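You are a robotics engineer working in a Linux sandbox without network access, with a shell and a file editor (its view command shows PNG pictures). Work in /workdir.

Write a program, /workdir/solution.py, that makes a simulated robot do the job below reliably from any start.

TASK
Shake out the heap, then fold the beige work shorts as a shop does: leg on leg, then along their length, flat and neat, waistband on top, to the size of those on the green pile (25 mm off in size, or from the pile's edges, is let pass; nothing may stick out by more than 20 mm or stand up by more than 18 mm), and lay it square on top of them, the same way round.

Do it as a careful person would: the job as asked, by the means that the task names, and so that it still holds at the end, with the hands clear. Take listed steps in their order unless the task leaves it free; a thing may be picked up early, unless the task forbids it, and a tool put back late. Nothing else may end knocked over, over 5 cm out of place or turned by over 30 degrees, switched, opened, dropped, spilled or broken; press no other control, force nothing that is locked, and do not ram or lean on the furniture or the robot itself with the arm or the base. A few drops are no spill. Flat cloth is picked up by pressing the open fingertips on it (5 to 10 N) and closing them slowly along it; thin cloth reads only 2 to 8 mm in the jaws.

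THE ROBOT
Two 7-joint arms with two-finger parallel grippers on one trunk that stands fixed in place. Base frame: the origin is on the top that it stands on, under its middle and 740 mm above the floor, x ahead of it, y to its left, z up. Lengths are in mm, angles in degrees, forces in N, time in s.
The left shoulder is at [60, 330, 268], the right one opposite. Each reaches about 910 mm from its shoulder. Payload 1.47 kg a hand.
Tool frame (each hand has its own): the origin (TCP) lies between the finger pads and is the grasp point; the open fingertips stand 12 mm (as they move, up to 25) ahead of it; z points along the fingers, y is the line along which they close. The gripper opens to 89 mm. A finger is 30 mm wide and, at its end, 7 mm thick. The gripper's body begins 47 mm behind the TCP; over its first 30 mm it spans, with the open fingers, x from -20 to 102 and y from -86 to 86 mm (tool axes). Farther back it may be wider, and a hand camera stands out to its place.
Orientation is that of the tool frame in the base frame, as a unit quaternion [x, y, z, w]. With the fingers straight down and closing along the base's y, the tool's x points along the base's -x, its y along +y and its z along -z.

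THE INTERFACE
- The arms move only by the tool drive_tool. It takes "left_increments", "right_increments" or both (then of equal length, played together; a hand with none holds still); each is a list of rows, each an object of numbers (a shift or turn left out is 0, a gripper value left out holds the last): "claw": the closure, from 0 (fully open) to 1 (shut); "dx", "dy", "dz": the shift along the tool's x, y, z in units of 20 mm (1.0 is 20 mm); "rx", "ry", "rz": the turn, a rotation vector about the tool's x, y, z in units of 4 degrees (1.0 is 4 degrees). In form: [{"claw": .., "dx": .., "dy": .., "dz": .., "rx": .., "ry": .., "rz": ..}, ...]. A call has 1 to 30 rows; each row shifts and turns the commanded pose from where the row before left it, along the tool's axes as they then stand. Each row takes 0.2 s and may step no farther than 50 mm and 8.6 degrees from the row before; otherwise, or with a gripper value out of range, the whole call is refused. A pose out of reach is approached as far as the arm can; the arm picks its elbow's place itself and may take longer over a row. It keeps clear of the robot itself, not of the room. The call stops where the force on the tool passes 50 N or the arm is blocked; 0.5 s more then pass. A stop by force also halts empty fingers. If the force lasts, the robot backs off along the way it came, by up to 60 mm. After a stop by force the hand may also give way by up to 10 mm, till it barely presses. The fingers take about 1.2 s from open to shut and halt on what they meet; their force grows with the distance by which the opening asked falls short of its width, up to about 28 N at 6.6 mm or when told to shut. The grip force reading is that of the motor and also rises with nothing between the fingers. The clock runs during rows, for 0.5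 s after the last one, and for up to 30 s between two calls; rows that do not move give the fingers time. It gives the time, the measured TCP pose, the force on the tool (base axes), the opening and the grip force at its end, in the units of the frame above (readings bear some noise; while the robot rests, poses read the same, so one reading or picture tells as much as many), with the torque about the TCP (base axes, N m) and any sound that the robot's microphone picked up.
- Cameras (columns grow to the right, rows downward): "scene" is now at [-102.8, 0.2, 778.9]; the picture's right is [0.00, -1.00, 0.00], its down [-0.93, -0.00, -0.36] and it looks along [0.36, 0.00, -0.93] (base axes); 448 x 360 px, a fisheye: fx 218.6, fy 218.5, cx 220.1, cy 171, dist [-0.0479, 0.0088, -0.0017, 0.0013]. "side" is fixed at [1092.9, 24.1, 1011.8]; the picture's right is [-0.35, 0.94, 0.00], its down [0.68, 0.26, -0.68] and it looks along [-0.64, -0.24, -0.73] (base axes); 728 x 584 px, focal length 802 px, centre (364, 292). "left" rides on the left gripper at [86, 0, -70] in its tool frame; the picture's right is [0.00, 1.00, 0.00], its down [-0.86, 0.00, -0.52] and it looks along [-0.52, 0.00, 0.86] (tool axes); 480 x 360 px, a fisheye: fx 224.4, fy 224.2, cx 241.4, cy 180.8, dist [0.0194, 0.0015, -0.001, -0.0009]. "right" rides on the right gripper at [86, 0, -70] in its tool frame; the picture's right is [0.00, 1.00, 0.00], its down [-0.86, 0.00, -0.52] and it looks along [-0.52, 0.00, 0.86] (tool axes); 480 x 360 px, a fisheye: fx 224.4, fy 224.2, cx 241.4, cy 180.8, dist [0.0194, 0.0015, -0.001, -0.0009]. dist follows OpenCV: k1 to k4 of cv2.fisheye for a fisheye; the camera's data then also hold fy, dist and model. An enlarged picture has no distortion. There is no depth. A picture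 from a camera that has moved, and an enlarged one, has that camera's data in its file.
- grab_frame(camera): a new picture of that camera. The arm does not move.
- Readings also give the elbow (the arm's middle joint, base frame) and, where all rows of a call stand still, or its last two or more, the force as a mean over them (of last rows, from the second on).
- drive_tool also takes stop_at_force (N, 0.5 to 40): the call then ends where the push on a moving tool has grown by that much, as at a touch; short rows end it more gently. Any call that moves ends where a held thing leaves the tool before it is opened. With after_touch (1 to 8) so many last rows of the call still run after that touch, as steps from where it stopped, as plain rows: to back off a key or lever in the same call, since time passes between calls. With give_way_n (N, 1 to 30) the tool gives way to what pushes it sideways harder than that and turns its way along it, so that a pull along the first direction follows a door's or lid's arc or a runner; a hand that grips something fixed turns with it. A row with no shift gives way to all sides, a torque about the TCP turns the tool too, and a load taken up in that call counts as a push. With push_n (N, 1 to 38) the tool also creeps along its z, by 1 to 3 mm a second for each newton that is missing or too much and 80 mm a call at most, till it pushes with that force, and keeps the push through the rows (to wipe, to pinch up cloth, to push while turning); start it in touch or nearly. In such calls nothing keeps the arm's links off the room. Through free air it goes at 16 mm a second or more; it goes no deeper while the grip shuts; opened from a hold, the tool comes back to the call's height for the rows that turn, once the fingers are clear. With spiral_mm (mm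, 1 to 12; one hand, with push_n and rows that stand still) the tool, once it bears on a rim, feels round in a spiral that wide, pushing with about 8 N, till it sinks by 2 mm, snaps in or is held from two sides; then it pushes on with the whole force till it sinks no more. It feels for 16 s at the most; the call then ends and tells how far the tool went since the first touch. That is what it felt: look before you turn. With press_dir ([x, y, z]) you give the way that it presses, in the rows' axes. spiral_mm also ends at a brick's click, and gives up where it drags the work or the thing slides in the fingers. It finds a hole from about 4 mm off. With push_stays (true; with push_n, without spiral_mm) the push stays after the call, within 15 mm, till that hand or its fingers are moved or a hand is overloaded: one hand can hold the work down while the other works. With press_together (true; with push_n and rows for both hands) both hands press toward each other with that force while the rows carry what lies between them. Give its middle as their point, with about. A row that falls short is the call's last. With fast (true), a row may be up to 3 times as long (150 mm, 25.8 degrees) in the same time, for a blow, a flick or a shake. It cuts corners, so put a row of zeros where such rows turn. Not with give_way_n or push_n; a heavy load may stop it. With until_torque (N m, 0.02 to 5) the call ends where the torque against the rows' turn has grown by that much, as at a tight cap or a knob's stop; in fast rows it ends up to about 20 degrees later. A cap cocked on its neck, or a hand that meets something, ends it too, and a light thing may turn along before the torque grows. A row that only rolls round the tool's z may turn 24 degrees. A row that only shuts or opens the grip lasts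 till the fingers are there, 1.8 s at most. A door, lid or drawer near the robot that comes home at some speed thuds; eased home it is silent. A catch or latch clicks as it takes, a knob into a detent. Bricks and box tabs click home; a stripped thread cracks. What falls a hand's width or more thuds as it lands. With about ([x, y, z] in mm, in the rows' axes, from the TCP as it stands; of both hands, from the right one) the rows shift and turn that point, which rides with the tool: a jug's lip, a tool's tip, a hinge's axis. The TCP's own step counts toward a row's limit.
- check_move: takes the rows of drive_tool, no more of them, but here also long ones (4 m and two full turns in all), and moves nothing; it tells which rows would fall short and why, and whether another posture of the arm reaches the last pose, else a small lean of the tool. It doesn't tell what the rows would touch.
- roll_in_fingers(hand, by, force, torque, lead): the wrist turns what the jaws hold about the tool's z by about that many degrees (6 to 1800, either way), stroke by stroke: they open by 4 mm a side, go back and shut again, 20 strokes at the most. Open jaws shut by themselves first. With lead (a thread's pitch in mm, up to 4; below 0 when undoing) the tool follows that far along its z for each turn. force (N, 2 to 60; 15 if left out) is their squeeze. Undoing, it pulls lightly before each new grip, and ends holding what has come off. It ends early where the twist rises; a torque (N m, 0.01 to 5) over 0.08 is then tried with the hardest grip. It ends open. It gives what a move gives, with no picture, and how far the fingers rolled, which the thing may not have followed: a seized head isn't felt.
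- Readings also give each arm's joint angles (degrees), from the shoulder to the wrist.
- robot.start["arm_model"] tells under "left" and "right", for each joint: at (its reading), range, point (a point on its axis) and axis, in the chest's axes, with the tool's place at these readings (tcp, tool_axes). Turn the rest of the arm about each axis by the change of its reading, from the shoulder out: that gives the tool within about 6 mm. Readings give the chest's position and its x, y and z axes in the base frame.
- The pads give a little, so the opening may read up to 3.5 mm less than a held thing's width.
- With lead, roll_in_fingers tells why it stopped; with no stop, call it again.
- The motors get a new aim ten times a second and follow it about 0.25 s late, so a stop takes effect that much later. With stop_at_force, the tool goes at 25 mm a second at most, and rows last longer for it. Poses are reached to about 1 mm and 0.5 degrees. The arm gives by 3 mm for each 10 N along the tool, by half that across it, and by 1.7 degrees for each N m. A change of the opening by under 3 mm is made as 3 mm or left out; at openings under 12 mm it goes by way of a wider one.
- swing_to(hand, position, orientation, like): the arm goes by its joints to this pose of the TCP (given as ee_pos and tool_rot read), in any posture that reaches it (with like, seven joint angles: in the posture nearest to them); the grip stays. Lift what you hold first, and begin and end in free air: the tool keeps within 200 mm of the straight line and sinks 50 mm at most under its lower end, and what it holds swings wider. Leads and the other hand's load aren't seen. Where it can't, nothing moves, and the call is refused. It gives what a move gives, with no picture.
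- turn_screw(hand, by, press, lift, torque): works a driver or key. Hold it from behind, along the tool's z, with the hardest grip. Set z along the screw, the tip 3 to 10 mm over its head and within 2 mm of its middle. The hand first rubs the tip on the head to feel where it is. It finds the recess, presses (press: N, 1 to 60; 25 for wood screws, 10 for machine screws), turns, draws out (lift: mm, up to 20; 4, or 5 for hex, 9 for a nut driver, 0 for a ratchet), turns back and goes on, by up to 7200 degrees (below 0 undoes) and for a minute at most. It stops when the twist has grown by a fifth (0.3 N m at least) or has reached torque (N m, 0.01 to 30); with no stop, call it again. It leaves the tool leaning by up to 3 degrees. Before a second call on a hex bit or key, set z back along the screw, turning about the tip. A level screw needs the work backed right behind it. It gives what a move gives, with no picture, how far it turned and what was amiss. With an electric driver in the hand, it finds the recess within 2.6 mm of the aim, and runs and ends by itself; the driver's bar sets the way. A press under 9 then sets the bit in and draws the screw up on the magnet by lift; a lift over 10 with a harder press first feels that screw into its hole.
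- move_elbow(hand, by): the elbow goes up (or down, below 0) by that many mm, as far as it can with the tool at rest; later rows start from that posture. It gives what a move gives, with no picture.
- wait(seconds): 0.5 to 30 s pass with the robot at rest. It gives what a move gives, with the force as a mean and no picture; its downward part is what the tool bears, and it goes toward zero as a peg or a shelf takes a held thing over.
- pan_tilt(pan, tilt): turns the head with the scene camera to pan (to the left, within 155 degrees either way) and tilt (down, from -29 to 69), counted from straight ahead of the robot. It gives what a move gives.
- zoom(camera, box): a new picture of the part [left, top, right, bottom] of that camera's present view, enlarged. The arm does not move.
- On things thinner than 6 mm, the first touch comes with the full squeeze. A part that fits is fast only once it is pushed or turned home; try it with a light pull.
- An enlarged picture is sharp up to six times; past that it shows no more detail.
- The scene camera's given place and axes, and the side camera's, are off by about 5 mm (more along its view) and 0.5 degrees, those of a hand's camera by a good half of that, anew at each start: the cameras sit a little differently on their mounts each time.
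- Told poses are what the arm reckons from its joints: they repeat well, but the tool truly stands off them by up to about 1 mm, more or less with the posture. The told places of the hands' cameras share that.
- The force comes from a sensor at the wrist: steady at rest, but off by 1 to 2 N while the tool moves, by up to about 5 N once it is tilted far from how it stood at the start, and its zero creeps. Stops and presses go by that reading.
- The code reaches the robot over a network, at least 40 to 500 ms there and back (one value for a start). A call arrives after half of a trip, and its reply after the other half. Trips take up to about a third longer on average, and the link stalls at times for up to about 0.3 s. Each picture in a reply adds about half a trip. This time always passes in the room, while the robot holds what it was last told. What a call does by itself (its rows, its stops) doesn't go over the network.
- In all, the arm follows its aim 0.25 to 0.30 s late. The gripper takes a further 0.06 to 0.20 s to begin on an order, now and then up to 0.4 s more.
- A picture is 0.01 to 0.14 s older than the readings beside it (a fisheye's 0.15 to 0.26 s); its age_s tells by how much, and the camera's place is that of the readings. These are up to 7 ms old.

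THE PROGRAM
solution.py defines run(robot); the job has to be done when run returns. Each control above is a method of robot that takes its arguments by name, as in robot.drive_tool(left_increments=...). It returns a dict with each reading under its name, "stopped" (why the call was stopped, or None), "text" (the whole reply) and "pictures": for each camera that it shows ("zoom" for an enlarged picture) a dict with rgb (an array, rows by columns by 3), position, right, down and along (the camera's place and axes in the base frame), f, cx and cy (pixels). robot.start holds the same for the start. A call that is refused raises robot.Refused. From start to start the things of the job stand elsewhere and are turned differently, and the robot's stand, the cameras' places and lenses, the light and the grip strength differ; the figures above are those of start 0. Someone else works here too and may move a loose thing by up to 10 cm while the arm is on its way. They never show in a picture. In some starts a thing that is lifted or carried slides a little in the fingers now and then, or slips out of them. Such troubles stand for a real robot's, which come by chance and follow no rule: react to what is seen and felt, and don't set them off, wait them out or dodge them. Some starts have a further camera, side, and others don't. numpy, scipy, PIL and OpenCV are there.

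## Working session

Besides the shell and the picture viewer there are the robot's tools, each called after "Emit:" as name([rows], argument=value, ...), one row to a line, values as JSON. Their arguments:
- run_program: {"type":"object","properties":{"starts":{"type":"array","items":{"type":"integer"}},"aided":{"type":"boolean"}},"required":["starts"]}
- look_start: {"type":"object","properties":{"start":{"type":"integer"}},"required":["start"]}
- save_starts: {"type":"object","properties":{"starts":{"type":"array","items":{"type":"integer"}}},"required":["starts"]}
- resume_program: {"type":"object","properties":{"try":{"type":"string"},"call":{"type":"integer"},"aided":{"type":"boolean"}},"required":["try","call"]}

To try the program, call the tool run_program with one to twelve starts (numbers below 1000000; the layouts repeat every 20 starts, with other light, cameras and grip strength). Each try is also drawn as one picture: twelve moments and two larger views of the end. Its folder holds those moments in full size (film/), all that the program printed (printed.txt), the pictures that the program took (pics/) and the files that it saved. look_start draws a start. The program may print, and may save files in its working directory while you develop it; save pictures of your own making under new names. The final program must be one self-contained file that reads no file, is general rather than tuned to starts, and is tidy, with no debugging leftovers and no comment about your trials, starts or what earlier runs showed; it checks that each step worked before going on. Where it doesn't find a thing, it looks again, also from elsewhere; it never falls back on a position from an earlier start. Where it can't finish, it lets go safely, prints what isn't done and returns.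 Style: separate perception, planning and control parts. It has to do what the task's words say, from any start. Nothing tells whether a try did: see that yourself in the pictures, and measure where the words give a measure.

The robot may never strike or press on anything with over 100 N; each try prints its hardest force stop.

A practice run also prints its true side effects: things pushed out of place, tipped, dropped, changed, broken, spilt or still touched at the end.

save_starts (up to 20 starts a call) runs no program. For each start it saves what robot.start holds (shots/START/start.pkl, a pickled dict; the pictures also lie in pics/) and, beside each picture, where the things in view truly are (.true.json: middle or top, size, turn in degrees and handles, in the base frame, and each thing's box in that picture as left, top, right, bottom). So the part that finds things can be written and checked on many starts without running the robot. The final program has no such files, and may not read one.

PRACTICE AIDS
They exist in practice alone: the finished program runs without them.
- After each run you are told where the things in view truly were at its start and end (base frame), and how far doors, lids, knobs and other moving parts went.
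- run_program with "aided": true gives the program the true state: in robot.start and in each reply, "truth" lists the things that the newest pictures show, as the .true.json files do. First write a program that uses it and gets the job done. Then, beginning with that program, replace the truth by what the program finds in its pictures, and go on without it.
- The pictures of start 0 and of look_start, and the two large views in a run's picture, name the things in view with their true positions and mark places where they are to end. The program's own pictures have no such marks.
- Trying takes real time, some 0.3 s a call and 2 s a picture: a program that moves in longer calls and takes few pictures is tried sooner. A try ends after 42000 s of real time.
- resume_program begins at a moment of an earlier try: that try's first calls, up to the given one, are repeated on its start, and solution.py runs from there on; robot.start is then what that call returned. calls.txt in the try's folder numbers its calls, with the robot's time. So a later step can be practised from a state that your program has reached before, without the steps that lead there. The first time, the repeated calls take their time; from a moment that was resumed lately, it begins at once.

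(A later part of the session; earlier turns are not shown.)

```bash
cd /workdir; sed -n 1,420p dev/b_see.py
```

```text
# ---------------------------------------------------------------- perception

WAIST, HIPS, PILE_TOP = 378., 515., 32.
ORIGIN = np.array([40., -500.])
GRID = np.stack(np.meshgrid(np.arange(760.), np.arange(1260.), indexing='ij'), -1) + ORIGIN
TINTS = {'table': (-.25, .22), 'beige': (.17, -.39), 'green': (-.18, -.3), 'grey': (0, -.02), 'yellow': (.2, -1.5),
         'wood': (.55, -.45)}


def camera_axes(picture):
    return np.array([picture['right'], picture['down'], picture['along']])


def project(picture, xy, z):
    points = np.concatenate([xy, np.full_like(xy[..., :1], z)], -1)
    q = (points - picture['position']) @ camera_axes(picture).T
    if picture.get('model') == 'fisheye':
        radius = np.hypot(q[..., 0], q[..., 1]) + 1e-9
        angle = np.arctan2(radius, q[..., 2])
        scale = angle * np.polyval([*picture['dist'][::-1], 1], angle ** 2) / radius
    else:
        scale = 1 / np.maximum(q[..., 2], 1e-3)
    return np.stack([picture['cx'] + picture['f'] * scale * q[..., 0],
                     picture['cy'] + picture.get('fy', picture['f']) * scale * q[..., 1]], -1)


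def plan_view(pictures, z):
    """The pictures laid on the level z, 1 mm a pixel; later ones cover earlier ones. The gripper's body is left out."""
    view = np.zeros((*GRID.shape[:2], 3), np.float32)
    best = np.full(GRID.shape[:2], -1.)
    for i, picture in enumerate(pictures):
        uv = project(picture, GRID, z).astype(np.float32)
        rows, columns = picture['rgb'].shape[:2] * np.array([.85 if picture.get('model') == 'fisheye' else 1, 1])
        inside = np.minimum(np.minimum(uv[..., 0], columns - 1 - uv[..., 0]), np.minimum(uv[..., 1], rows - 1 - uv[..., 1]))
        rank = np.where(inside > 1, inside + 1000 * (i > 0), -1)
        warped = cv2.remap(picture['rgb'], uv[..., 0], uv[..., 1], cv2.INTER_CUBIC)
        view[rank > best] = warped[rank > best]
        best = np.maximum(best, rank)
    return view


def at(image, xy):
    """The image's values at these places of the table."""
    index = np.moveaxis(np.asarray(xy) - ORIGIN, -1, 0)
    return ndi.map_coordinates(np.asarray(image, np.float32), index, order=1, mode='nearest')


def sort_colours(view):
    """A mask for each tint, after taking out the colour cast by the blue table. Pale is what bright light makes of beige."""
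    smooth = cv2.GaussianBlur(view, (0, 0), 1.2)
    tint = np.log((smooth[..., [0, 2]] + 4) / (smooth[..., 1:2] + 4))
    lit = view.max(-1) > 22
    table = lit & (tint[..., 1] - tint[..., 0] > .25)
    if table.sum() > 5000:
        tint -= np.clip(np.median(tint[table], 0) - TINTS['table'], -.15, .15) * .7
    weight = np.array([1.5, 1], np.float32)
    nearest = np.argmin([np.linalg.norm((tint - np.float32(t)) * weight, axis=-1) for t in TINTS.values()], 0)
    red, green, blue = np.moveaxis(smooth, -1, 0)
    warmth = np.where(red > 220, 16, np.maximum(16, 1.1 * (red - green)))
    pale = (red > 165) & (red > green - 4) & (green > blue + warmth) & (blue > .6 * red)
    return {'pale': pale} | {name: lit & (nearest == i) & (~pale | (name == 'beige')) for i, name in enumerate(TINTS)}


def disc(radius):
    return cv2.getStructuringElement(cv2.MORPH_ELLIPSE, (2 * radius + 1,) * 2)


def solid(mask, radius):
    """The mask without its specks and threads."""
    return cv2.morphologyEx(mask.astype(np.uint8), cv2.MORPH_OPEN, disc(radius))


def around(mask, radius):
    return cv2.dilate(solid(mask, 4), disc(radius)) > 0


def largest(mask, within=True):
    mask = cv2.morphologyEx(solid(mask, 3), cv2.MORPH_CLOSE, disc(2))
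    labels, count = ndi.label(mask)
    if count == 0:
        return mask > 0
    sizes = ndi.sum(mask & within, labels, np.arange(1, count + 1))
    return ndi.binary_fill_holes(labels == 1 + np.argmax(sizes))


def far_edge(table):
    """How far ahead the table's top ends."""
    band = (GRID[0, :, 1] > -440) & (GRID[0, :, 1] < 400)
    share = table[:, band].mean(1)
    return GRID[np.flatnonzero(ndi.minimum_filter1d(share, 5) > .1).max(initial=0), 0, 0] + 3


def outline(mask):
    """The mask's rim in steps of 1 mm, counter-clockwise."""
    rim = max(cv2.findContours(mask.astype(np.uint8), cv2.RETR_EXTERNAL, cv2.CHAIN_APPROX_NONE)[0], key=len)
    rim = ndi.gaussian_filter1d(rim[:, 0, ::-1] + ORIGIN, 2, axis=0, mode='wrap')
    if np.sum(rim[:, 0] * np.roll(rim[:, 1], -1) - rim[:, 1] * np.roll(rim[:, 0], -1)) < 0:
        rim = rim[::-1]
    rim = np.vstack([rim, rim[:1]])
    along = np.r_[0, np.cumsum(np.linalg.norm(np.diff(rim, axis=0), axis=1))]
    return np.stack([np.interp(np.arange(along[-1]), along, rim[:, k]) for k in (0, 1)], -1)


class Spot:
    """A place on the outline, and the way from it into the cloth."""

    def __init__(self, tip, inward):
        self.tip, self.inward = tip, inward


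class Corner(Spot):
    """A corner of the outline. An edge of it is free unless it soon runs under a fold."""

    def __init__(self, rim, index):
        near, far = ([rim[(index + sense * np.arange(*span)) % len(rim)] for sense in (1, -1)] for span in ((5, 17), (6, 32)))
        self.edges = [unit(arm[-4:].mean(0) - arm[:4].mean(0)) for arm in near]
        self.angle = np.degrees(np.arccos(np.clip(self.edges[0] @ self.edges[1], -1, 1)))
        inward = unit(unit(far[0].mean(0) - rim[index]) + unit(far[1].mean(0) - rim[index]))
        super().__init__(rim[index] - 2 * inward, inward)
        self.stitches, self.band = 0., left_of(inward)
        turns = [bends(rim, 8)[(index + sense * np.arange(45)) % len(rim)] for sense in (1, -1)]
        self.free_edges = [edge for edge, turn in zip(self.edges, turns) if turn.min() > -35 or turn.argmin() >= 30]

    def examine(self, picture):
        """Finds out from an enlargement whether the waistband ends here, and on which side it runs."""
        light = np.log(picture['rgb'].mean(-1, dtype=np.float32) + 8)
        strengths = [self.stitching(picture, light, edge, sense) for edge, sense in zip(self.edges, (1, -1))]
        self.stitches = max(strengths)
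        self.band = left_of(self.inward) * (-1 if strengths[0] > strengths[1] else 1)

    def hand(self):
        """The hand on whose side this end of the waistband comes to lie without being turned over."""
        return 'right' if self.band @ left_of(self.inward) > 0 else 'left'

    def merit(self):
        """How much this looks like an end of the waistband."""
        return min(self.stitches, 30) - max(0, self.angle - 95)

    def is_likely(self):
        return self.stitches >= 15 and 75 <= self.angle <= 122

    def is_sure(self):
        return self.stitches >= 22 and 75 <= self.angle <= 106

    def stitching(self, picture, light, edge, sense):
        """Over how many mm the waistband's double line of stitches runs beside this edge."""
        along, across = np.meshgrid(np.arange(-6., 44), np.arange(24., 52, .5), indexing='ij')
        best = 0
        for skew in range(-24, 25, 4):
            way = heading(bearing(edge) + skew)
            uv = project(picture, self.tip + along[..., None] * way + across[..., None] * sense * left_of(way), 5)
            strip = ndi.gaussian_filter(ndi.map_coordinates(light, [uv[..., 1], uv[..., 0]], order=1), (3, 1))
            for half in (4, 5, 6):
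                outer, first, middle, second, inner = (strip[:, 12 + k * half:44 + k * half] for k in range(-2, 3))
                depth = np.minimum(np.minimum(outer, middle) - first, np.minimum(inner, middle) - second)
                depth = ndi.maximum_filter1d(depth, 3, axis=1)
                best = max(best, np.clip((depth - .004) / .02, 0, 1).sum(0).max())
        return best


def bends(rim, reach_mm):
    """How far the outline turns left at each of its points."""
    ahead, behind = np.roll(rim, -reach_mm, 0) - rim, rim - np.roll(rim, reach_mm, 0)
    return np.degrees(np.arctan2(np.sum(left_of(behind) * ahead, 1), np.sum(ahead * behind, 1)))


def corners(rim):
    bend = bends(rim, 18)
    peaks = (bend > 35) & (bend == ndi.maximum_filter1d(bend, 41, mode='wrap'))
    return [Corner(rim, i) for i in np.flatnonzero(peaks)]


def box_over(picture, places, z):
    """The box in the picture that holds these places at the level z."""
    uv = project(picture, places, z)
    rows, columns = picture['rgb'].shape[:2]
    low = np.clip(uv.min(0), 0, [columns - 30, rows - 30])
    return np.r_[low, np.clip(uv.max(0), low + 30, [columns, rows])].round().astype(int).tolist()


def box_round(picture, middle, radius):
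    return box_over(picture, middle + radius * np.array([[1., 1], [1, -1], [-1, 1], [-1, -1]]), 5)


def tiles(picture, points, size=430):
    """Boxes in the picture whose enlargements cover these places of the table."""
    low, high = points.min(0) - 25, points.max(0) + 25
    cuts = [np.linspace(a, b, 1 + int(np.ceil((b - a) / size))) for a, b in zip(low, high)]
    rows, columns = picture['rgb'].shape[:2]
    for xs in zip(cuts[0], cuts[0][1:]):
        for ys in zip(cuts[1], cuts[1][1:]):
            uv = project(picture, np.array([[x, y] for x in xs for y in ys]), 5)
            box = np.clip([uv.min(0) - 3, uv.max(0) + 3], 0, [columns, rows])
            if (box[1] - box[0]).min() > 20:
                yield box.ravel().round().astype(int).tolist()


def washed_out(view, beige, edge, hands):
    """Where the light turns the cloth white. The arms, which rise outward from their hands, are white too."""
    white = (view.min(-1) > 215) & (GRID[..., 0] < edge + 20) & (GRID[..., 1] > WALL_Y + 30) & (GRID[..., 0] > 140)
    for tip in hands:
        white &= (GRID - tip) @ unit(tip - [420, -80]) < -30
    return ndi.binary_propagation(white & around(beige, 18), mask=white & around(beige, 150))


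class Scene:
    """The shorts, as one look from above shows them at that level, perhaps held by hands or expected near a place."""

    def __init__(self, pictures, level=10, hands=(), near=None):
        self.view = plan_view(pictures, level)
        self.colours = sort_colours(self.view)
        self.edge = far_edge(self.colours['table'])
        beige = self.colours['beige'] | self.colours['pale'] & (GRID[..., 0] < self.edge)
        beige = (beige | washed_out(self.view, beige, self.edge, hands)) & ~around(self.colours['yellow'], 12)
        self.cloth = largest(beige, GRID[..., 0] < self.edge - 10 if near is None else np.linalg.norm(GRID - near, axis=-1) < 90)
        self.points = GRID[self.cloth]
        if len(self.points) < 10000:
            raise Setback('the shorts are not in sight')
        self.rim = outline(self.cloth)
        self.corners = corners(self.rim)

    def corner_at(self, place):
        return min(self.corners, key=lambda corner: np.linalg.norm(corner.tip - place), default=None)

    def near_side(self, holder):
        """The way across the shorts that trail from this place, toward the robot."""
        across = left_of(unit(self.points.mean(0) - holder))
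        return -across * np.sign(across[0])

    def thick_spot(self, near):
        """The spot on the outline, near this place, that has plenty of cloth behind it."""
        depth = ndi.distance_transform_edt(self.cloth)
        inner = GRID[depth >= min(45, depth.max())]
        middle = inner[np.argmin(np.linalg.norm(inner - near, axis=1))]
        tip = self.rim[np.argmin(np.linalg.norm(self.rim - middle, axis=1))]
        return Spot(tip, unit(middle - tip))


class Frame:
    """Axes on the table: along the shorts from the waist to the hems, and across them to the left."""

    def __init__(self, origin, angle):
        self.origin, self.angle = origin, angle
        self.axes = np.array([heading(angle), heading(angle + 90)])

    def local(self, xy):
        return (xy - self.origin) @ self.axes.T

    def place(self, along, across):
        return self.origin + np.array([along, across]) @ self.axes

    def sides(self, rim, stations):
        """How far to the left the outline's right and left edges are, at these distances from the waist."""
        local = self.local(rim)
        cuts = [local[np.abs(local[:, 0] - along) < 2, 1] for along in stations]
        return np.array([(cut.min(), cut.max()) if len(cut) else (0, 0) for cut in cuts]).T

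    def extent(self, rim):
        """The outline's near, right, far and left bounds."""
        return np.percentile(self.local(rim), [1, 99], axis=0).ravel()

    def edge_spot(self, rim, along, side):
        """The place on the outline's left (1) or right (-1) edge, so far from the waist."""
        before, here, after = self.sides(rim, (along - 15, along, along + 15))[int(side > 0)]
        edge = unit(self.place(along + 15, after) - self.place(along - 15, before))
        return Spot(self.place(along, here), -side * left_of(edge))


def square_to_right_edge(rim):
    """The frame of folded shorts: at their near end, on their straight right edge."""
    counts = []
    for angle in np.arange(-30, 30.1, .5):
        across = rim @ heading(angle + 90)
        counts.append((np.clip(1 - (across - np.percentile(across, 3)) / 6, 0, 1).sum(), angle))
    angle = max(counts)[1]
    local = Frame(np.zeros(2), angle).local(rim)
    right = np.percentile(local[:, 1], 8)
    near = np.percentile(local[(local[:, 1] > right + 25) & (local[:, 1] < right + 150), 0], 20)
    return Frame(Frame(np.zeros(2), angle).place(near, right), angle)


class Pile:
    def __init__(self, pictures):
        self.view = plan_view(pictures, PILE_TOP)
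        green = largest(sort_colours(self.view)['green'])
        if green.sum() < 30000:
            raise Setback('the green pile is not in sight')
        self.points, self.rim = GRID[green], outline(green)
        self.frame = square_to_right_edge(self.rim)
        self.extent = self.frame.extent(self.rim)

    def beyond(self, xy):
        """How far these places are outside the pile's bounds."""
        local = self.frame.local(xy)
        return np.maximum(self.extent[:2] - local, local - self.extent[2:]).max(-1)


class Packet(Scene):
    """The folded shorts on the pile."""

    def __init__(self, pile, pictures):
        super().__init__(pictures, PILE_TOP + 15)
        self.frame, self.extent = pile.frame, pile.frame.extent(self.rim)
        errors = self.extent - pile.extent
        strayed = pile.beyond(GRID[largest(self.colours['green'])]).max(initial=0)
        self.misfit = max(*np.abs(errors), *np.abs(errors[2:] - errors[:2]), strayed)
        self.errors = np.r_[errors, strayed]  # debug

    def top_edge(self, along):
        """How far to the left the top layer reaches, so far from the pile's near end."""
        near, right, far, _ = self.extent
        return right + np.interp(along, (near, far - 50), (WAIST / 2 - 15, HIPS / 2))


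def grain(picture, xy, z):
    """The fine pattern of light and dark that the picture shows at these places, if they are at the level z."""
    uv = project(picture, xy, z).astype(np.float32)
    light = np.log(cv2.remap(picture['rgb'], uv[..., 0], uv[..., 1], cv2.INTER_LINEAR).mean(-1, dtype=np.float32) + 8)
    fine = cv2.GaussianBlur(light, (0, 0), .8) - cv2.GaussianBlur(light, (0, 0), 5)
    return fine / np.sqrt(cv2.GaussianBlur(fine ** 2, (0, 0), 5) + 1e-6)


class Relief:
    """How far the packet's top stands above its flat parts. It is at the level where three pictures show the same grain."""

    def __init__(self, packet, pictures):
        near, right, far, left = packet.extent
        local = np.stack(np.meshgrid(np.arange(near, far), np.arange(right, left), indexing='ij'), -1)
        self.places, levels, likeness = packet.frame.origin + local @ packet.frame.axes, PILE_TOP + np.arange(64), []
        for z in levels:
            a, b, c = (grain(picture, self.places, z) for picture in pictures)
            likeness.append(cv2.GaussianBlur(a * b + b * c + c * a, (0, 0), 6) / 3)
        heights = levels[np.argmax(likeness, 0)]
        on_top = (at(ndi.distance_transform_edt(packet.cloth), self.places) > 6) & (local[..., 1] < packet.top_edge(local[..., 0]))
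        known = on_top & (np.max(likeness, 0) > .5)
        flat = np.percentile(heights[known], 35) if known.any() else 0
        self.rise = cv2.GaussianBlur(ndi.median_filter(np.where(known, heights - flat, 0), 11), (0, 0), 2)
        log('relief known %.2f flat %.0f rise %.1f' % (known.sum() / on_top.sum(), flat, self.rise.max()))

    def humps(self, least, count=12):
        """The highest places, a fingertip apart, from the near side on."""
        rise, found = self.rise.copy(), []
        while rise.max() > least and len(found) < count:
            found.append(self.places[np.unravel_index(rise.argmax(), rise.shape)])
            rise[np.linalg.norm(self.places - found[-1], axis=-1) < 22] = 0
        return sorted(found, key=lambda xy: xy[0])


def mirror_frame(scene, left, right):
    """The frame on the middle of the waist about which the outline is most alike, and how far its halves differ."""
    rim = scene.rim[scene.rim[:, 0] < scene.edge - 15][::3]
    distance = ndi.distance_transform_edt(scene.cloth) + ndi.distance_transform_edt(~scene.cloth)
    options = []
    for turn in np.arange(-6, 6.1, .5):
        angle = bearing(left - right) - 90 + turn
        for shift in range(-12, 13, 2):
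            frame = Frame((left + right) / 2 + shift * heading(angle + 90), angle)
            mirrored = frame.origin + (frame.local(rim) * [1, -1]) @ frame.axes
            misses = at(distance, mirrored) * (mirrored[:, 0] < scene.edge - 15)
            options.append((misses.mean(), np.percentile(misses, 95), frame))
    _, miss, frame = min(options, key=lambda option: option[0])
    return frame, miss


class Lay:
    """The shorts as they lie after being drawn onto the table by the waistband, whose ends were let go at these places."""

    def __init__(self, scene, ends):
        self.scene = scene
        self.corners = {hand: scene.corner_at(ends[hand]) for hand in HANDS}
        left, right = (self.corners[hand].tip for hand in HANDS)
        self.corners['left'].band, self.corners['right'].band = unit(right - left), unit(left - right)
        self.waist = np.linalg.norm(left - right)
        self.frame, self.lopsided = mirror_frame(scene, left, right)
        self.hips = np.ptp(self.frame.sides(scene.rim, [250]))
        log('lay', left, right, self.waist, self.frame.origin, self.frame.angle, self.lopsided, self.hips)

    def shows_waist(self):
        return WAIST - 45 < self.waist < WAIST + 25

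    def is_wide(self):
        return self.shows_waist() and self.hips > HIPS - 20

    def is_flat(self):
        return self.is_wide() and self.lopsided < 14

    def halving_error(self, halved):
        """How far the outline of the halved shorts is from that of this lay's left half."""
        length = min(440, self.frame.local(np.array([self.scene.edge - 25, self.frame.origin[1] + 140]))[0])
        stations = np.arange(40, length, 20)
        right, left = self.frame.sides(halved.rim, stations)
        wanted = self.frame.sides(self.scene.rim, stations)[1]
        near = self.frame.extent(halved.rim)[0]
        log('half right', right.round(), 'left', (left - wanted).round(), 'near', near)
        return max(np.abs(left - wanted).max(), -right.min(), np.abs(right[stations < 240]).max(), -near)
```

```bash
cd /workdir; cat dev/c_arms.py
```

```text
# ---------------------------------------------------------------- control

SWING_Z = 150.


class Arms:
    def __init__(self, robot):
        self.robot, self.state = robot, robot.start
        self.chains = {hand: Chain(hand, robot.start) for hand in HANDS}
        self.holding = {}       # the grips of the hands that hold the shorts, the older one first
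        self.stretched = set()  # the hands that are to work with the elbow swung in

    def read(self, hand, name):
        return np.array(self.state[f'{hand}_{name}'], float)

    def pose(self, hand, yaw_near=None):
        if yaw_near is None:
            yaw_near = self.chains[hand].yaw_guess(self.read(hand, 'joint angles'))
        return pose_of(self.read(hand, 'ee_pos'), self.read(hand, 'tool_rot'), yaw_near)

    def tip(self, hand):
        now = self.pose(hand)
        return now[:2] + overhang(now[4:])

    def span(self):
        return np.linalg.norm(self.tip('left') - self.tip('right'))

    def call(self, name, **arguments):
        try:
            self.state = getattr(self.robot, name)(**arguments)
        except self.robot.Refused as refusal:
            raise Refusal(f'{name} was refused: {refusal}')
        return self.state['stopped']

    def forget(self, hands):
        self.holding = {hand: grip for hand, grip in self.holding.items() if hand not in hands}

    def check_hold(self):
        if empty := [hand for hand in self.holding if self.read(hand, 'width') < .6]:
            self.forget(empty)
            raise Setback(f'the {empty[0]} hand has lost the shorts')

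    def rows(self, hand, path):
        place, turn, rows = self.read(hand, 'ee_pos'), Rot.from_quat(self.read(hand, 'tool_rot')), []
        for target in path:
            shift = turn.inv().apply(target[:3] - place) / 20
            spin = (turn.inv() * rotation(target)).as_rotvec(degrees=True) / 4
            rows.append(dict(zip(('dx', 'dy', 'dz', 'rx', 'ry', 'rz'), map(float, (*shift, *spin)))))
            place, turn = target[:3], rotation(target)
        return rows

    def move(self, goals, step=45., room=2., **options):
        """Straight legs through each hand's waypoints, played together. True if a touch that was asked for ended it."""
        paths = sample({hand: np.vstack([self.pose(hand), ways]) for hand, ways in goals.items()}, step, 8)
        while any(paths.values()):
            for hand, path in paths.items():
                self.make_room(hand, path, room)
            count = 30 if options else min(self.foreseeable(hand, path) for hand, path in paths.items())
            parts, paths = ({hand: path[part] for hand, path in paths.items()} for part in (np.s_[:count], np.s_[count:]))
            rows = {f'{hand}_increments': self.rows(hand, part) for hand, part in parts.items()}
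            stopped = self.call('drive_tool', **rows, **options)
            self.check_hold()
            if stopped and 'stop_at_force' in options and 'as was asked' in stopped:
                return True
            if stopped:
                raise Setback(stopped)
            for hand, part in parts.items():
                if np.linalg.norm(part[-1][:3] - self.read(hand, 'ee_pos')) > 15:
                    raise Setback(f'the {hand} arm fell short')
        return False

    def foreseeable(self, hand, path):
        """How many steps to go at once: few near the shoulder's dead point, where the elbow may stray toward the wall."""
        postures, _ = self.chains[hand].follow(self.read(hand, 'joint angles'), path[:26])
        return next((i + 4 for i, q in enumerate(postures) if hand == 'right' and off_dead_point(q) < .33), 30)

    def make_room(self, hand, path, wanted):
        """Takes another posture first, if high enough for that, where the present one lacks room along this path."""
        chain, joints = self.chains[hand], self.read(hand, 'joint angles')
        room = chain.follow(joints, sample({hand: np.array([self.pose(hand), *path])}, 45, 10)[hand])[1]
        if room < min(wanted, chain.room(joints) - 5):
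            ways = [self.pose(hand), *path]
            better = self.foresee(hand, ways)[1]
            log('make_room', hand, room, better)
            if better > max(room + 10, -10) and ways[0][2] > SWING_Z:
                with suppress(Refusal):
                    return self.swing(hand, ways)
            if room < -10:
                raise Setback(f'the {hand} arm has no room for its move')

    def foresee(self, hand, ways, others_joints=None):
        """The posture to begin these waypoints in and the least room along them, with the other arm at rest."""
        if others_joints is None:
            others_joints = self.read(other(hand), 'joint angles')
        body = self.chains[other(hand)].body(others_joints)
        return self.chains[hand].best_posture(ways, self.read(hand, 'joint angles'), hand in self.stretched, body)

    def swing(self, hand, ways, joints=None):
        if joints is None:
            joints, _ = self.foresee(hand, ways)
        stopped = self.call('swing_to', hand=hand, position=ways[0][:3].tolist(),
                            orientation=rotation(ways[0]).as_quat().tolist(), like=joints.tolist())
        if stopped:
            raise Setback(stopped)
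        self.check_hold()

    def begin(self, hand, ways, joints=None):
        """Goes through free air to the first waypoint, in the posture that suits all of them."""
        self.rise([hand])
        try:
            self.swing(hand, ways, joints)
        except Refusal:
            log('refused', hand, ways[0])
            middle = (self.pose(hand) + ways[0]) / 2
            out = middle[:2] - BASE[hand]
            self.swing(hand, [reach(hand, BASE[hand] + unit(out) * max(np.linalg.norm(out), 430), 380, middle[3])])
            try:
                self.swing(hand, ways, joints)
            except Refusal:
                self.move({hand: ways[:1]}, room=15)

    def begin_both(self, ways):
        postures = best_pair(self.chains, ways, self.stretched)
        for hand in HANDS[::-1]:
            self.begin(hand, ways[hand], postures[hand])

    def jaws(self, openings):
        self.call('drive_tool', **{f'{hand}_increments': [{'claw': float(1 - mm / 89)}] for hand, mm in openings.items()})

    def pinch(self, grips, force=7):
        """Presses the open fingertips on the cloth and closes them along it."""
        self.jaws({grip.hand: grip.bite.opening for grip in grips})
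        self.move({grip.hand: grip.approach()[1:] for grip in grips})
        rows = {}
        for grip in grips:
            opening, sweep = grip.bite.opening, grip.bite.sweep
            shift = sweep * np.sign(grip.inward @ heading(grip.yaw - 90)) / 160
            closing = [{'claw': float(1 - mm / 89), 'dy': float(shift)} for mm in np.linspace(opening, 12, 9)[1:]]
            rows[f'{grip.hand}_increments'] = [{'claw': 1 - opening / 89}] * 4 + closing + [{'claw': 1.}]
        self.call('drive_tool', push_n=force, **rows)
        self.move({grip.hand: [self.pose(grip.hand) + [0, 0, 8, 0, 0, 0]] for grip in grips})
        self.tighten([grip.hand for grip in grips])
        self.holding |= {grip.hand: grip for grip in grips if self.read(grip.hand, 'width') > 1}

    def tighten(self, hands):
        """Jaws that have halted before their full squeeze are eased and shut again."""
        for _ in range(3):
            weak = [hand for hand in hands if self.read(hand, 'grasp_force') < 14]
            if not weak:
                return
            self.jaws({hand: self.read(hand, 'width') + 3 for hand in weak})
            self.jaws({hand: 0 for hand in weak})

    def release(self, hands, opening=40):
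        """Opens the jaws and draws the fingers back out of the cloth."""
        self.forget(hands)
        self.jaws({hand: opening for hand in hands})
        if low := self.below(hands, SWING_Z):
            self.move({hand: [p - np.r_[rotation(p).apply([0, 0, 70]), 0, 0, 0]] for hand, p in low.items()}, 20, -np.inf)

    def rise(self, hands, z=SWING_Z):
        if low := self.below(hands, z - 10):
            self.move({hand: [reach(hand, p[:2], z, p[3])] for hand, p in low.items()}, room=-np.inf)

    def below(self, hands, z):
        return {hand: self.pose(hand) for hand in hands if self.pose(hand)[2] < z}
```

```bash
cd /workdir; sed -n 1,330p dev/d_job.py
```

```text
# ---------------------------------------------------------------- planning

PARK = {'left': pose((330, 470), 400, 0), 'right': pose((250, -335), 850, 0, (70, 0))}
LOOKOUTS = [(445, -100), (445, 100), (480, -200), (450, 350)]
SIDE = {'left': 1, 'right': -1}
TOUCH_Z, HOVER_Z, PAT_Z = 40., 180., PILE_TOP + 29
Bite = namedtuple('Bite', 'opening inset sweep tilt thickness', defaults=(0., 0., 1.))
NIP, SCOOP, PLEAT, TUFT = Bite(32., 11.), Bite(32., 10., 10., 5.), Bite(36., 24.), Bite(36., 48.)
SECOND_BITES = {NIP: SCOOP, SCOOP: PLEAT, PLEAT: TUFT}
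FOLD_GRIP, FOLD_DEPTH = 224., 34.
SHORT, ONWARD = 3., 6.
VEER, AHEAD, MIDDLE = 13., 4., 122.
TENSION = 6.
TURNS = {'facing': (0, 90, 180, 30), 'averted': (180, 250, 0, 150)}
LAYING_OUT, DRAGGING = ((.3, 500), (.65, 260), (1, 45)), ((.35, 620), (.7, 480), (1, 300), (1, 45))


def natural_yaw(hand, xy):
    return bearing(np.asarray(xy) - BASE[hand])


def viewpoint(place, z=490):
    """Where a hand's camera has this place in the middle of its picture."""
    return pose(np.asarray(place) - [110, 0], z, 0, (15, 0))


class Grip:
    """A hand's pinch of a spot on the outline, with the jaws closing along the way into the cloth."""

    def __init__(self, hand, spot, bite=NIP, facing=None, level=0.):
        self.hand, self.spot, self.bite, self.level = hand, spot, bite, level
        natural = natural_yaw(hand, spot.tip)
        self.yaw = near_angle(near_angle(bearing(self.inward) + 90, natural if facing is None else facing, 180), natural)

    @property
    def inward(self):
        return self.spot.inward

    @property
    def xy(self):
        return self.spot.tip + self.bite.inset * self.inward

    def above(self, z):
        lean = self.bite.tilt * self.inward
        return reach(self.hand, self.xy - (z - 28) * np.radians(lean), z + self.level, self.yaw, lean)

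    def approach(self):
        """From where the hand looks at the spot, clear of the other arm's shoulder, down to the cloth."""
        away = self.xy - BASE[other(self.hand)]
        aside = unit(away) * max(0, 250 - np.linalg.norm(away))
        return [self.above(HOVER_Z) + np.r_[aside, 0, 0, 0, 0], self.above(85), self.above(TOUCH_Z)]


class EndGrip(Grip):
    """A grip on what is taken for an end of the waistband. The hand's camera is facing along the band, or averted from it."""

    def __init__(self, hand, corner, facing=None):
        super().__init__(hand, corner, NIP, facing)
        self.camera = 'facing' if heading(self.yaw) @ corner.band > 0 else 'averted'
        self.trails = 0

    def turn(self):
        """How the hand is turned for the next trail. At first the band comes to lie on the robot's side."""
        return TURNS[self.camera][self.trails % len(TURNS[self.camera])]


class BrimGrip(Grip):
    """A grip along the free edge of a corner that barely shows from under a fold."""

    def __init__(self, hand, corner):
        self.edge = corner.free_edges[0]
        super().__init__(hand, corner)

    @property
    def inward(self):
        return self.edge

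    def drawing_path(self):
        outward = unit((self.spot.inward @ self.edge) * self.edge - self.spot.inward)
        return [reach(self.hand, self.xy + out * outward, z, self.yaw) for out, z in ((15, 45), (60, TOUCH_Z))]


def fetching_path(grip, heap):
    """Drags a corner out of the heap to where the other hand gets at it well."""
    goal = np.array([300, -20 + 50 * SIDE[grip.hand]])
    yaw = grip.yaw + near_angle(bearing(heap - goal) - bearing(grip.inward), 0)
    return [grip.above(80), reach(grip.hand, goal - 30 * unit(goal - grip.xy), 80, yaw), reach(grip.hand, goal, TOUCH_Z, yaw)]


def trail_path(grip, start, edge, pile):
    """Up till the shorts hang from this hand, and down along the table, so that they trail out behind it."""
    hand, far, left = grip.hand, min(edge - 120, 520), pile.frame.origin[1]
    turn, stations = (grip.turn(), LAYING_OUT) if isinstance(grip, EndGrip) else (90, DRAGGING)
    first, last = np.array({'left': ((far, -270), (290, min(left - 60, 210))),
                            'right': ((far, left - 100), (380, -320 if turn else -345))}[hand])
    high = np.array([420, -80])
    yaw = near_angle(bearing(last - first) + 90 * SIDE[hand], natural_yaw(hand, high)) + turn * SIDE[hand]
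    return [reach(hand, (start[:2] + high) / 2, max(400, start[2]), start[3]),
            reach(hand, high, 720, yaw, (25, -25 * SIDE[hand])), reach(hand, first, 700, yaw),
            *[reach(hand, first + share * (last - first), z, yaw) for share, z in stations]]


def far_end_merit(corner, holder, scene, trails):
    """How much a corner of the trailed shorts looks like the far end of the waistband that is held at this place."""
    offset, stitches = corner.tip - holder, min(corner.stitches, 30)
    distance, doubt = np.linalg.norm(offset), {1: 0, 2: 6}.get(trails, 12) if offset @ scene.near_side(holder) > 20 else 12
    astray = 2 * max(0, 190 - distance) + max(0, distance - 350) / 4
    return stitches / 2 + min(distance - 250, 60) / 10 - max(0, corner.angle - 108) / 3 - astray - doubt


class Spread:
    """Waypoints (ahead, height) of both hands with these grips on the waistband."""

    def __init__(self, edge, pile, grips):
        self.yaws = {grip.hand: SIDE[grip.hand] * {'facing': -110, 'averted': 70}[grip.camera] for grip in grips}
        self.middle = min(-15, pile.frame.origin[1] - 305)
        waist_x = max(edge - 475, 60 + np.sqrt(max(0, 210 ** 2 - (158 + self.middle) ** 2)))
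        self.hang = [(420, 560)]
        self.shake = [(490, 500), (410, 570)] * 2 + self.hang
        self.draw = [(edge + 60, 520), (edge + 50, 90), (400, 60), (waist_x, 42)]
        self.preview = self.ways(self.hang + self.shake[:1] + self.draw + [(waist_x + 10, 110)], WAIST - 20)

    def ways(self, points, span):
        return {hand: [reach(hand, (x, self.middle + side * span / 2), z, self.yaws[hand]) for x, z in points]
                for hand, side in SIDE.items()}


def turning_path(grip, frame, gap):
    """Over the frame's middle line, as a page is turned; the cloth below the hand begins `gap` off that line."""
    along, across = frame.local(grip.xy)
    turn = near_angle(-2 * (bearing(grip.inward) - frame.angle - 90), 0)
    width = -across - gap
    stations = [(-.55, .58), (0, .9), (0, .88), (.55, .52), (.85, .2), (1, 0)]
    path = []
    for i, (out, up) in enumerate(stations, 1):
        place = frame.place(along + ONWARD * i / 6, out * width + (-gap if i < 3 else gap - SHORT))
        path.append(reach(grip.hand, place, TOUCH_Z + up * (width - 15), grip.yaw + turn * i / 6))
    return path


def cross_fold_grips(lay, halved):
    """Grips on both edges of the halved shorts; the left one reaches round the edges of both legs."""
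    edges = {hand: lay.frame.edge_spot(halved.rim, FOLD_GRIP, side) for hand, side in SIDE.items()}
    lower_leg = lay.frame.edge_spot(lay.scene.rim, FOLD_GRIP, 1)
    opening = np.clip((lower_leg.tip - edges['left'].tip) @ lower_leg.inward, 0, 25) + FOLD_DEPTH + 7
    both_legs = Bite(opening, inset=opening / 2 - 7, sweep=opening / 2 - 2, tilt=10., thickness=3.3)
    return [Grip('right', edges['right'], SCOOP), Grip('left', edges['left'], both_legs)]


def carrying_lean(hand, pile):
    """The hands lean apart while they carry the halved shorts."""
    return {'left': -25, 'right': 6}[hand] * pile.frame.axes[1]


def lifting_path(grip, frame, pile):
    place = frame.place(FOLD_GRIP + 10, frame.local(grip.xy)[1] - grip.bite.sweep * SIDE[grip.hand])
    return [reach(grip.hand, place, z, frame.angle, carrying_lean(grip.hand, pile) * share) for z, share in ((100, .5), (350, 1))]


def laying_path(hand, pile, span):
    """The hanging legs touch the pile first and are drawn onto it; the waist's part comes down on top of them."""
    stations = [(40, 1, 345), (40, 1, 270), (60, 1, 225), (FOLD_GRIP - 30, .1, 100), (FOLD_GRIP + AHEAD, 0, 72)]
    return [reach(hand, pile.frame.place(along, MIDDLE + VEER * share + SIDE[hand] * span / 2), z, pile.frame.angle,
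                  carrying_lean(hand, pile)) for along, share, z in stations]


def patting_places(packet):
    """Rows over the top layer, to and fro, from the waistband to the fold, so that slack is worked out into the fold."""
    near, right, far, _ = packet.extent
    places = []
    for i, along in enumerate([near + 25, near + 75, *(far - np.array([150, 115, 88, 62, 36, 10]))]):
        row = np.linspace(right + 18, packet.top_edge(along) - 14, min(4 + i // 2, 6))
        places += [packet.frame.place(along, across) for across in row[::(-1) ** i]]
    return places


def patting_path(places, yaw):
    """Straight down and up with the left fingertips. Repeated waypoints let the arm catch up, so that it drags nothing."""
    return [reach('left', xy, PAT_Z + z, yaw) for xy in places for z in (48, 48, 0, 0, 0, 48, 48)]


# ---------------------------------------------------------------- the job

class Job:
    def __init__(self, robot):
        self.robot, self.arms = robot, Arms(robot)
        self.pile = self.edge = None
        self.hold = None        # where the shorts were last held as they were laid down
        self.ends = {}          # where the hands have just left ends of the waistband
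        self.tried = []         # places that were no good since the shorts last moved
        self.spreads = 0        # how often they have been spread since they were last trailed
        self.drawn_out = False  # whether a corner has been drawn out since then
        self.folded = False

    @property
    def anchor(self):
        """The older of the grips that hold an end of the waistband."""
        return next((grip for grip in self.arms.holding.values() if isinstance(grip, EndGrip)), None)

    # Looking

    def park(self, hand):
        if hand not in self.arms.holding and np.linalg.norm(self.arms.pose(hand) - PARK[hand]) > 10:
            self.arms.begin(hand, [PARK[hand]])

    def picture(self, hand):
        return self.robot.grab_frame(camera=hand)['pictures'][hand]

    def enlarge(self, hand, box):
        return self.robot.zoom(camera=hand, box=box)['pictures']['zoom']

    def look(self, hand, places, kind):
        """Looks down on these places in turn, till what is sought is in sight. Gives it and the wide picture."""
        self.park(other(hand))
        for place in places:
            self.arms.begin(hand, [viewpoint(place)])
            self.arms.jaws({hand: 80})
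            wide = self.picture(hand)
            try:
                return kind([wide] + [self.enlarge(hand, box) for box in tiles(wide, kind([wide]).points)]), wide
            except Setback as setback:
                missing = setback
        raise missing

    def survey(self):
        hand = 'left' if 'right' in self.arms.holding else 'right'
        held = [self.arms.tip(holder) for holder in self.arms.holding]
        scene, wide = self.look(hand, LOOKOUTS, partial(Scene, hands=held))
        self.edge = self.edge or scene.edge
        scene.corners = [corner for corner in scene.corners if corner.tip[0] < self.edge - 5
                         and all(np.linalg.norm(corner.tip - xy) > 150 for xy in held)]
        for corner in scene.corners:
            corner.examine(self.enlarge(hand, box_round(wide, corner.tip + 30 * corner.inward, 65)))
        note(self, scene, 'survey')
        return scene

    def find_pile(self, green):
        places = ([green.mean(0)] if len(green) else []) + [(450, 450), (450, 200)]
        self.pile, _ = self.look('left', places, Pile)
        log('pile', self.pile.frame.origin, self.pile.frame.angle, self.pile.extent)

    def look_at_packet(self, aside=0):
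        packet, _ = self.look('left', [self.pile.points.mean(0) - [0, aside], *LOOKOUTS], partial(Packet, self.pile))
        note(self, packet, 'packet')
        log('errors near right far left strayed', packet.errors, packet.misfit)
        return packet

    def confirm(self, grip):
        """Looks at the spot from straight above, and moves the grip to where the spot is now."""
        wide, spot = self.picture(grip.hand), grip.spot
        scene = Scene([wide, self.enlarge(grip.hand, box_round(wide, spot.tip, 70))], 10 + grip.level, near=spot.tip)
        alike = [corner.tip for corner in scene.corners if isinstance(spot, Corner) and corner.inward @ spot.inward > .7]
        for places, most in ((alike, 25), (scene.rim, 20)):
            place = min(places, key=lambda xy: np.linalg.norm(xy - spot.tip), default=np.inf)
            if np.linalg.norm(place - spot.tip) < most:
                log('confirm', grip.hand, spot.tip, place - spot.tip, most)
                spot.tip = place
                return
        raise Setback('the shorts are not where they were')

    # Taking hold and letting go

    def take(self, grips, later):
        """Takes these grips, in postures that suit the waypoints that follow; a pinch that gets too little is tried again."""
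        arms, ways = self.arms, {grip.hand: grip.approach() + later[grip.hand] for grip in grips}
        if len(grips) == 2:
            arms.begin_both(ways)
        else:
            self.park(other(grips[0].hand))
            arms.begin(grips[0].hand, ways[grips[0].hand])
        empty = grips
        for last in (False, False, True):
            arms.jaws({grip.hand: 70 for grip in grips})
            for grip in empty:
                self.confirm(grip)
            arms.pinch(grips)
            empty = [grip for grip in grips if grip.hand not in arms.holding]
            grips = [grip for grip in grips if grip in empty or not last and arms.read(grip.hand, 'width') < grip.bite.thickness]
            if not grips:
                return
            log('MISS', [(grip.hand, grip.bite, arms.read(grip.hand, 'width')) for grip in grips])
            arms.release([grip.hand for grip in grips])
            for grip in grips:
                grip.bite = SECOND_BITES.get(grip.bite, grip.bite._replace(inset=grip.bite.inset + 5))
            arms.move({grip.hand: grip.approach()[:1] for grip in grips})
        raise Miss('the cloth does not come up between the fingers')

    def let_go(self, hands=HANDS, z=SWING_Z):
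        self.arms.release(hands)
        self.arms.rise(hands, z)
        self.arms.stretched = set()

    def stretch(self, direction, force, most):
        """Moves the left hand away from the right one till the cloth between them is taut. Gives their distance."""
        goal = self.arms.pose('left') + np.r_[(most - self.arms.span()) * direction, 0, 0, 0, 0]
        self.arms.move({'left': [goal]}, step=10, stop_at_force=force)
        return self.arms.span()

    def recover(self, keep=True):
        """After a setback one hand at most keeps its hold; if it has lifted the shorts, it draws them out on the table."""
        arms = self.arms
        with suppress(Setback):
            arms.check_hold()
        lifted = [grip for hand, grip in arms.holding.items() if not arms.below([hand], 100)]
        trailed = [self.anchor] if self.anchor and self.anchor.trails else []
        kept = (trailed + sorted(lifted, key=lambda grip: grip is not self.anchor))[:keep]
        if busy := {*arms.holding, *arms.below(HANDS, HOVER_Z + 40)} - {grip.hand for grip in kept}:
            self.let_go(sorted(busy))
        arms.stretched = set()
        if kept and kept[0] in lifted:
            self.trail(kept[0])

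    # Shaking out

    def trail(self, grip):
        """Lifts and shakes the shorts with one hand and lays them down behind it. It holds on to an end of the waistband."""
        arms, hand = self.arms, grip.hand
        ways = trail_path(grip, arms.pose(hand), self.edge, self.pile)
        self.tried, self.ends, self.hold, self.spreads, self.drawn_out = [ways[-1][:2]], {}, ways[-1][:2], 0, False
        log('trail', hand, *([grip.camera, grip.turn()] if isinstance(grip, EndGrip) else []))
        if isinstance(grip, EndGrip):
            grip.trails += 1
        self.park(other(hand))
        arms.move({hand: ways[:1]})
        arms.make_room(hand, ways[1:], 25)
        arms.move({hand: ways[1:2]})
        trouble(self, 'hang', hand)  # debug
        arms.move({hand: [ways[1] - [0, 0, 70, 0, 0, 0], ways[1]] * 2}, step=100, fast=True)
```

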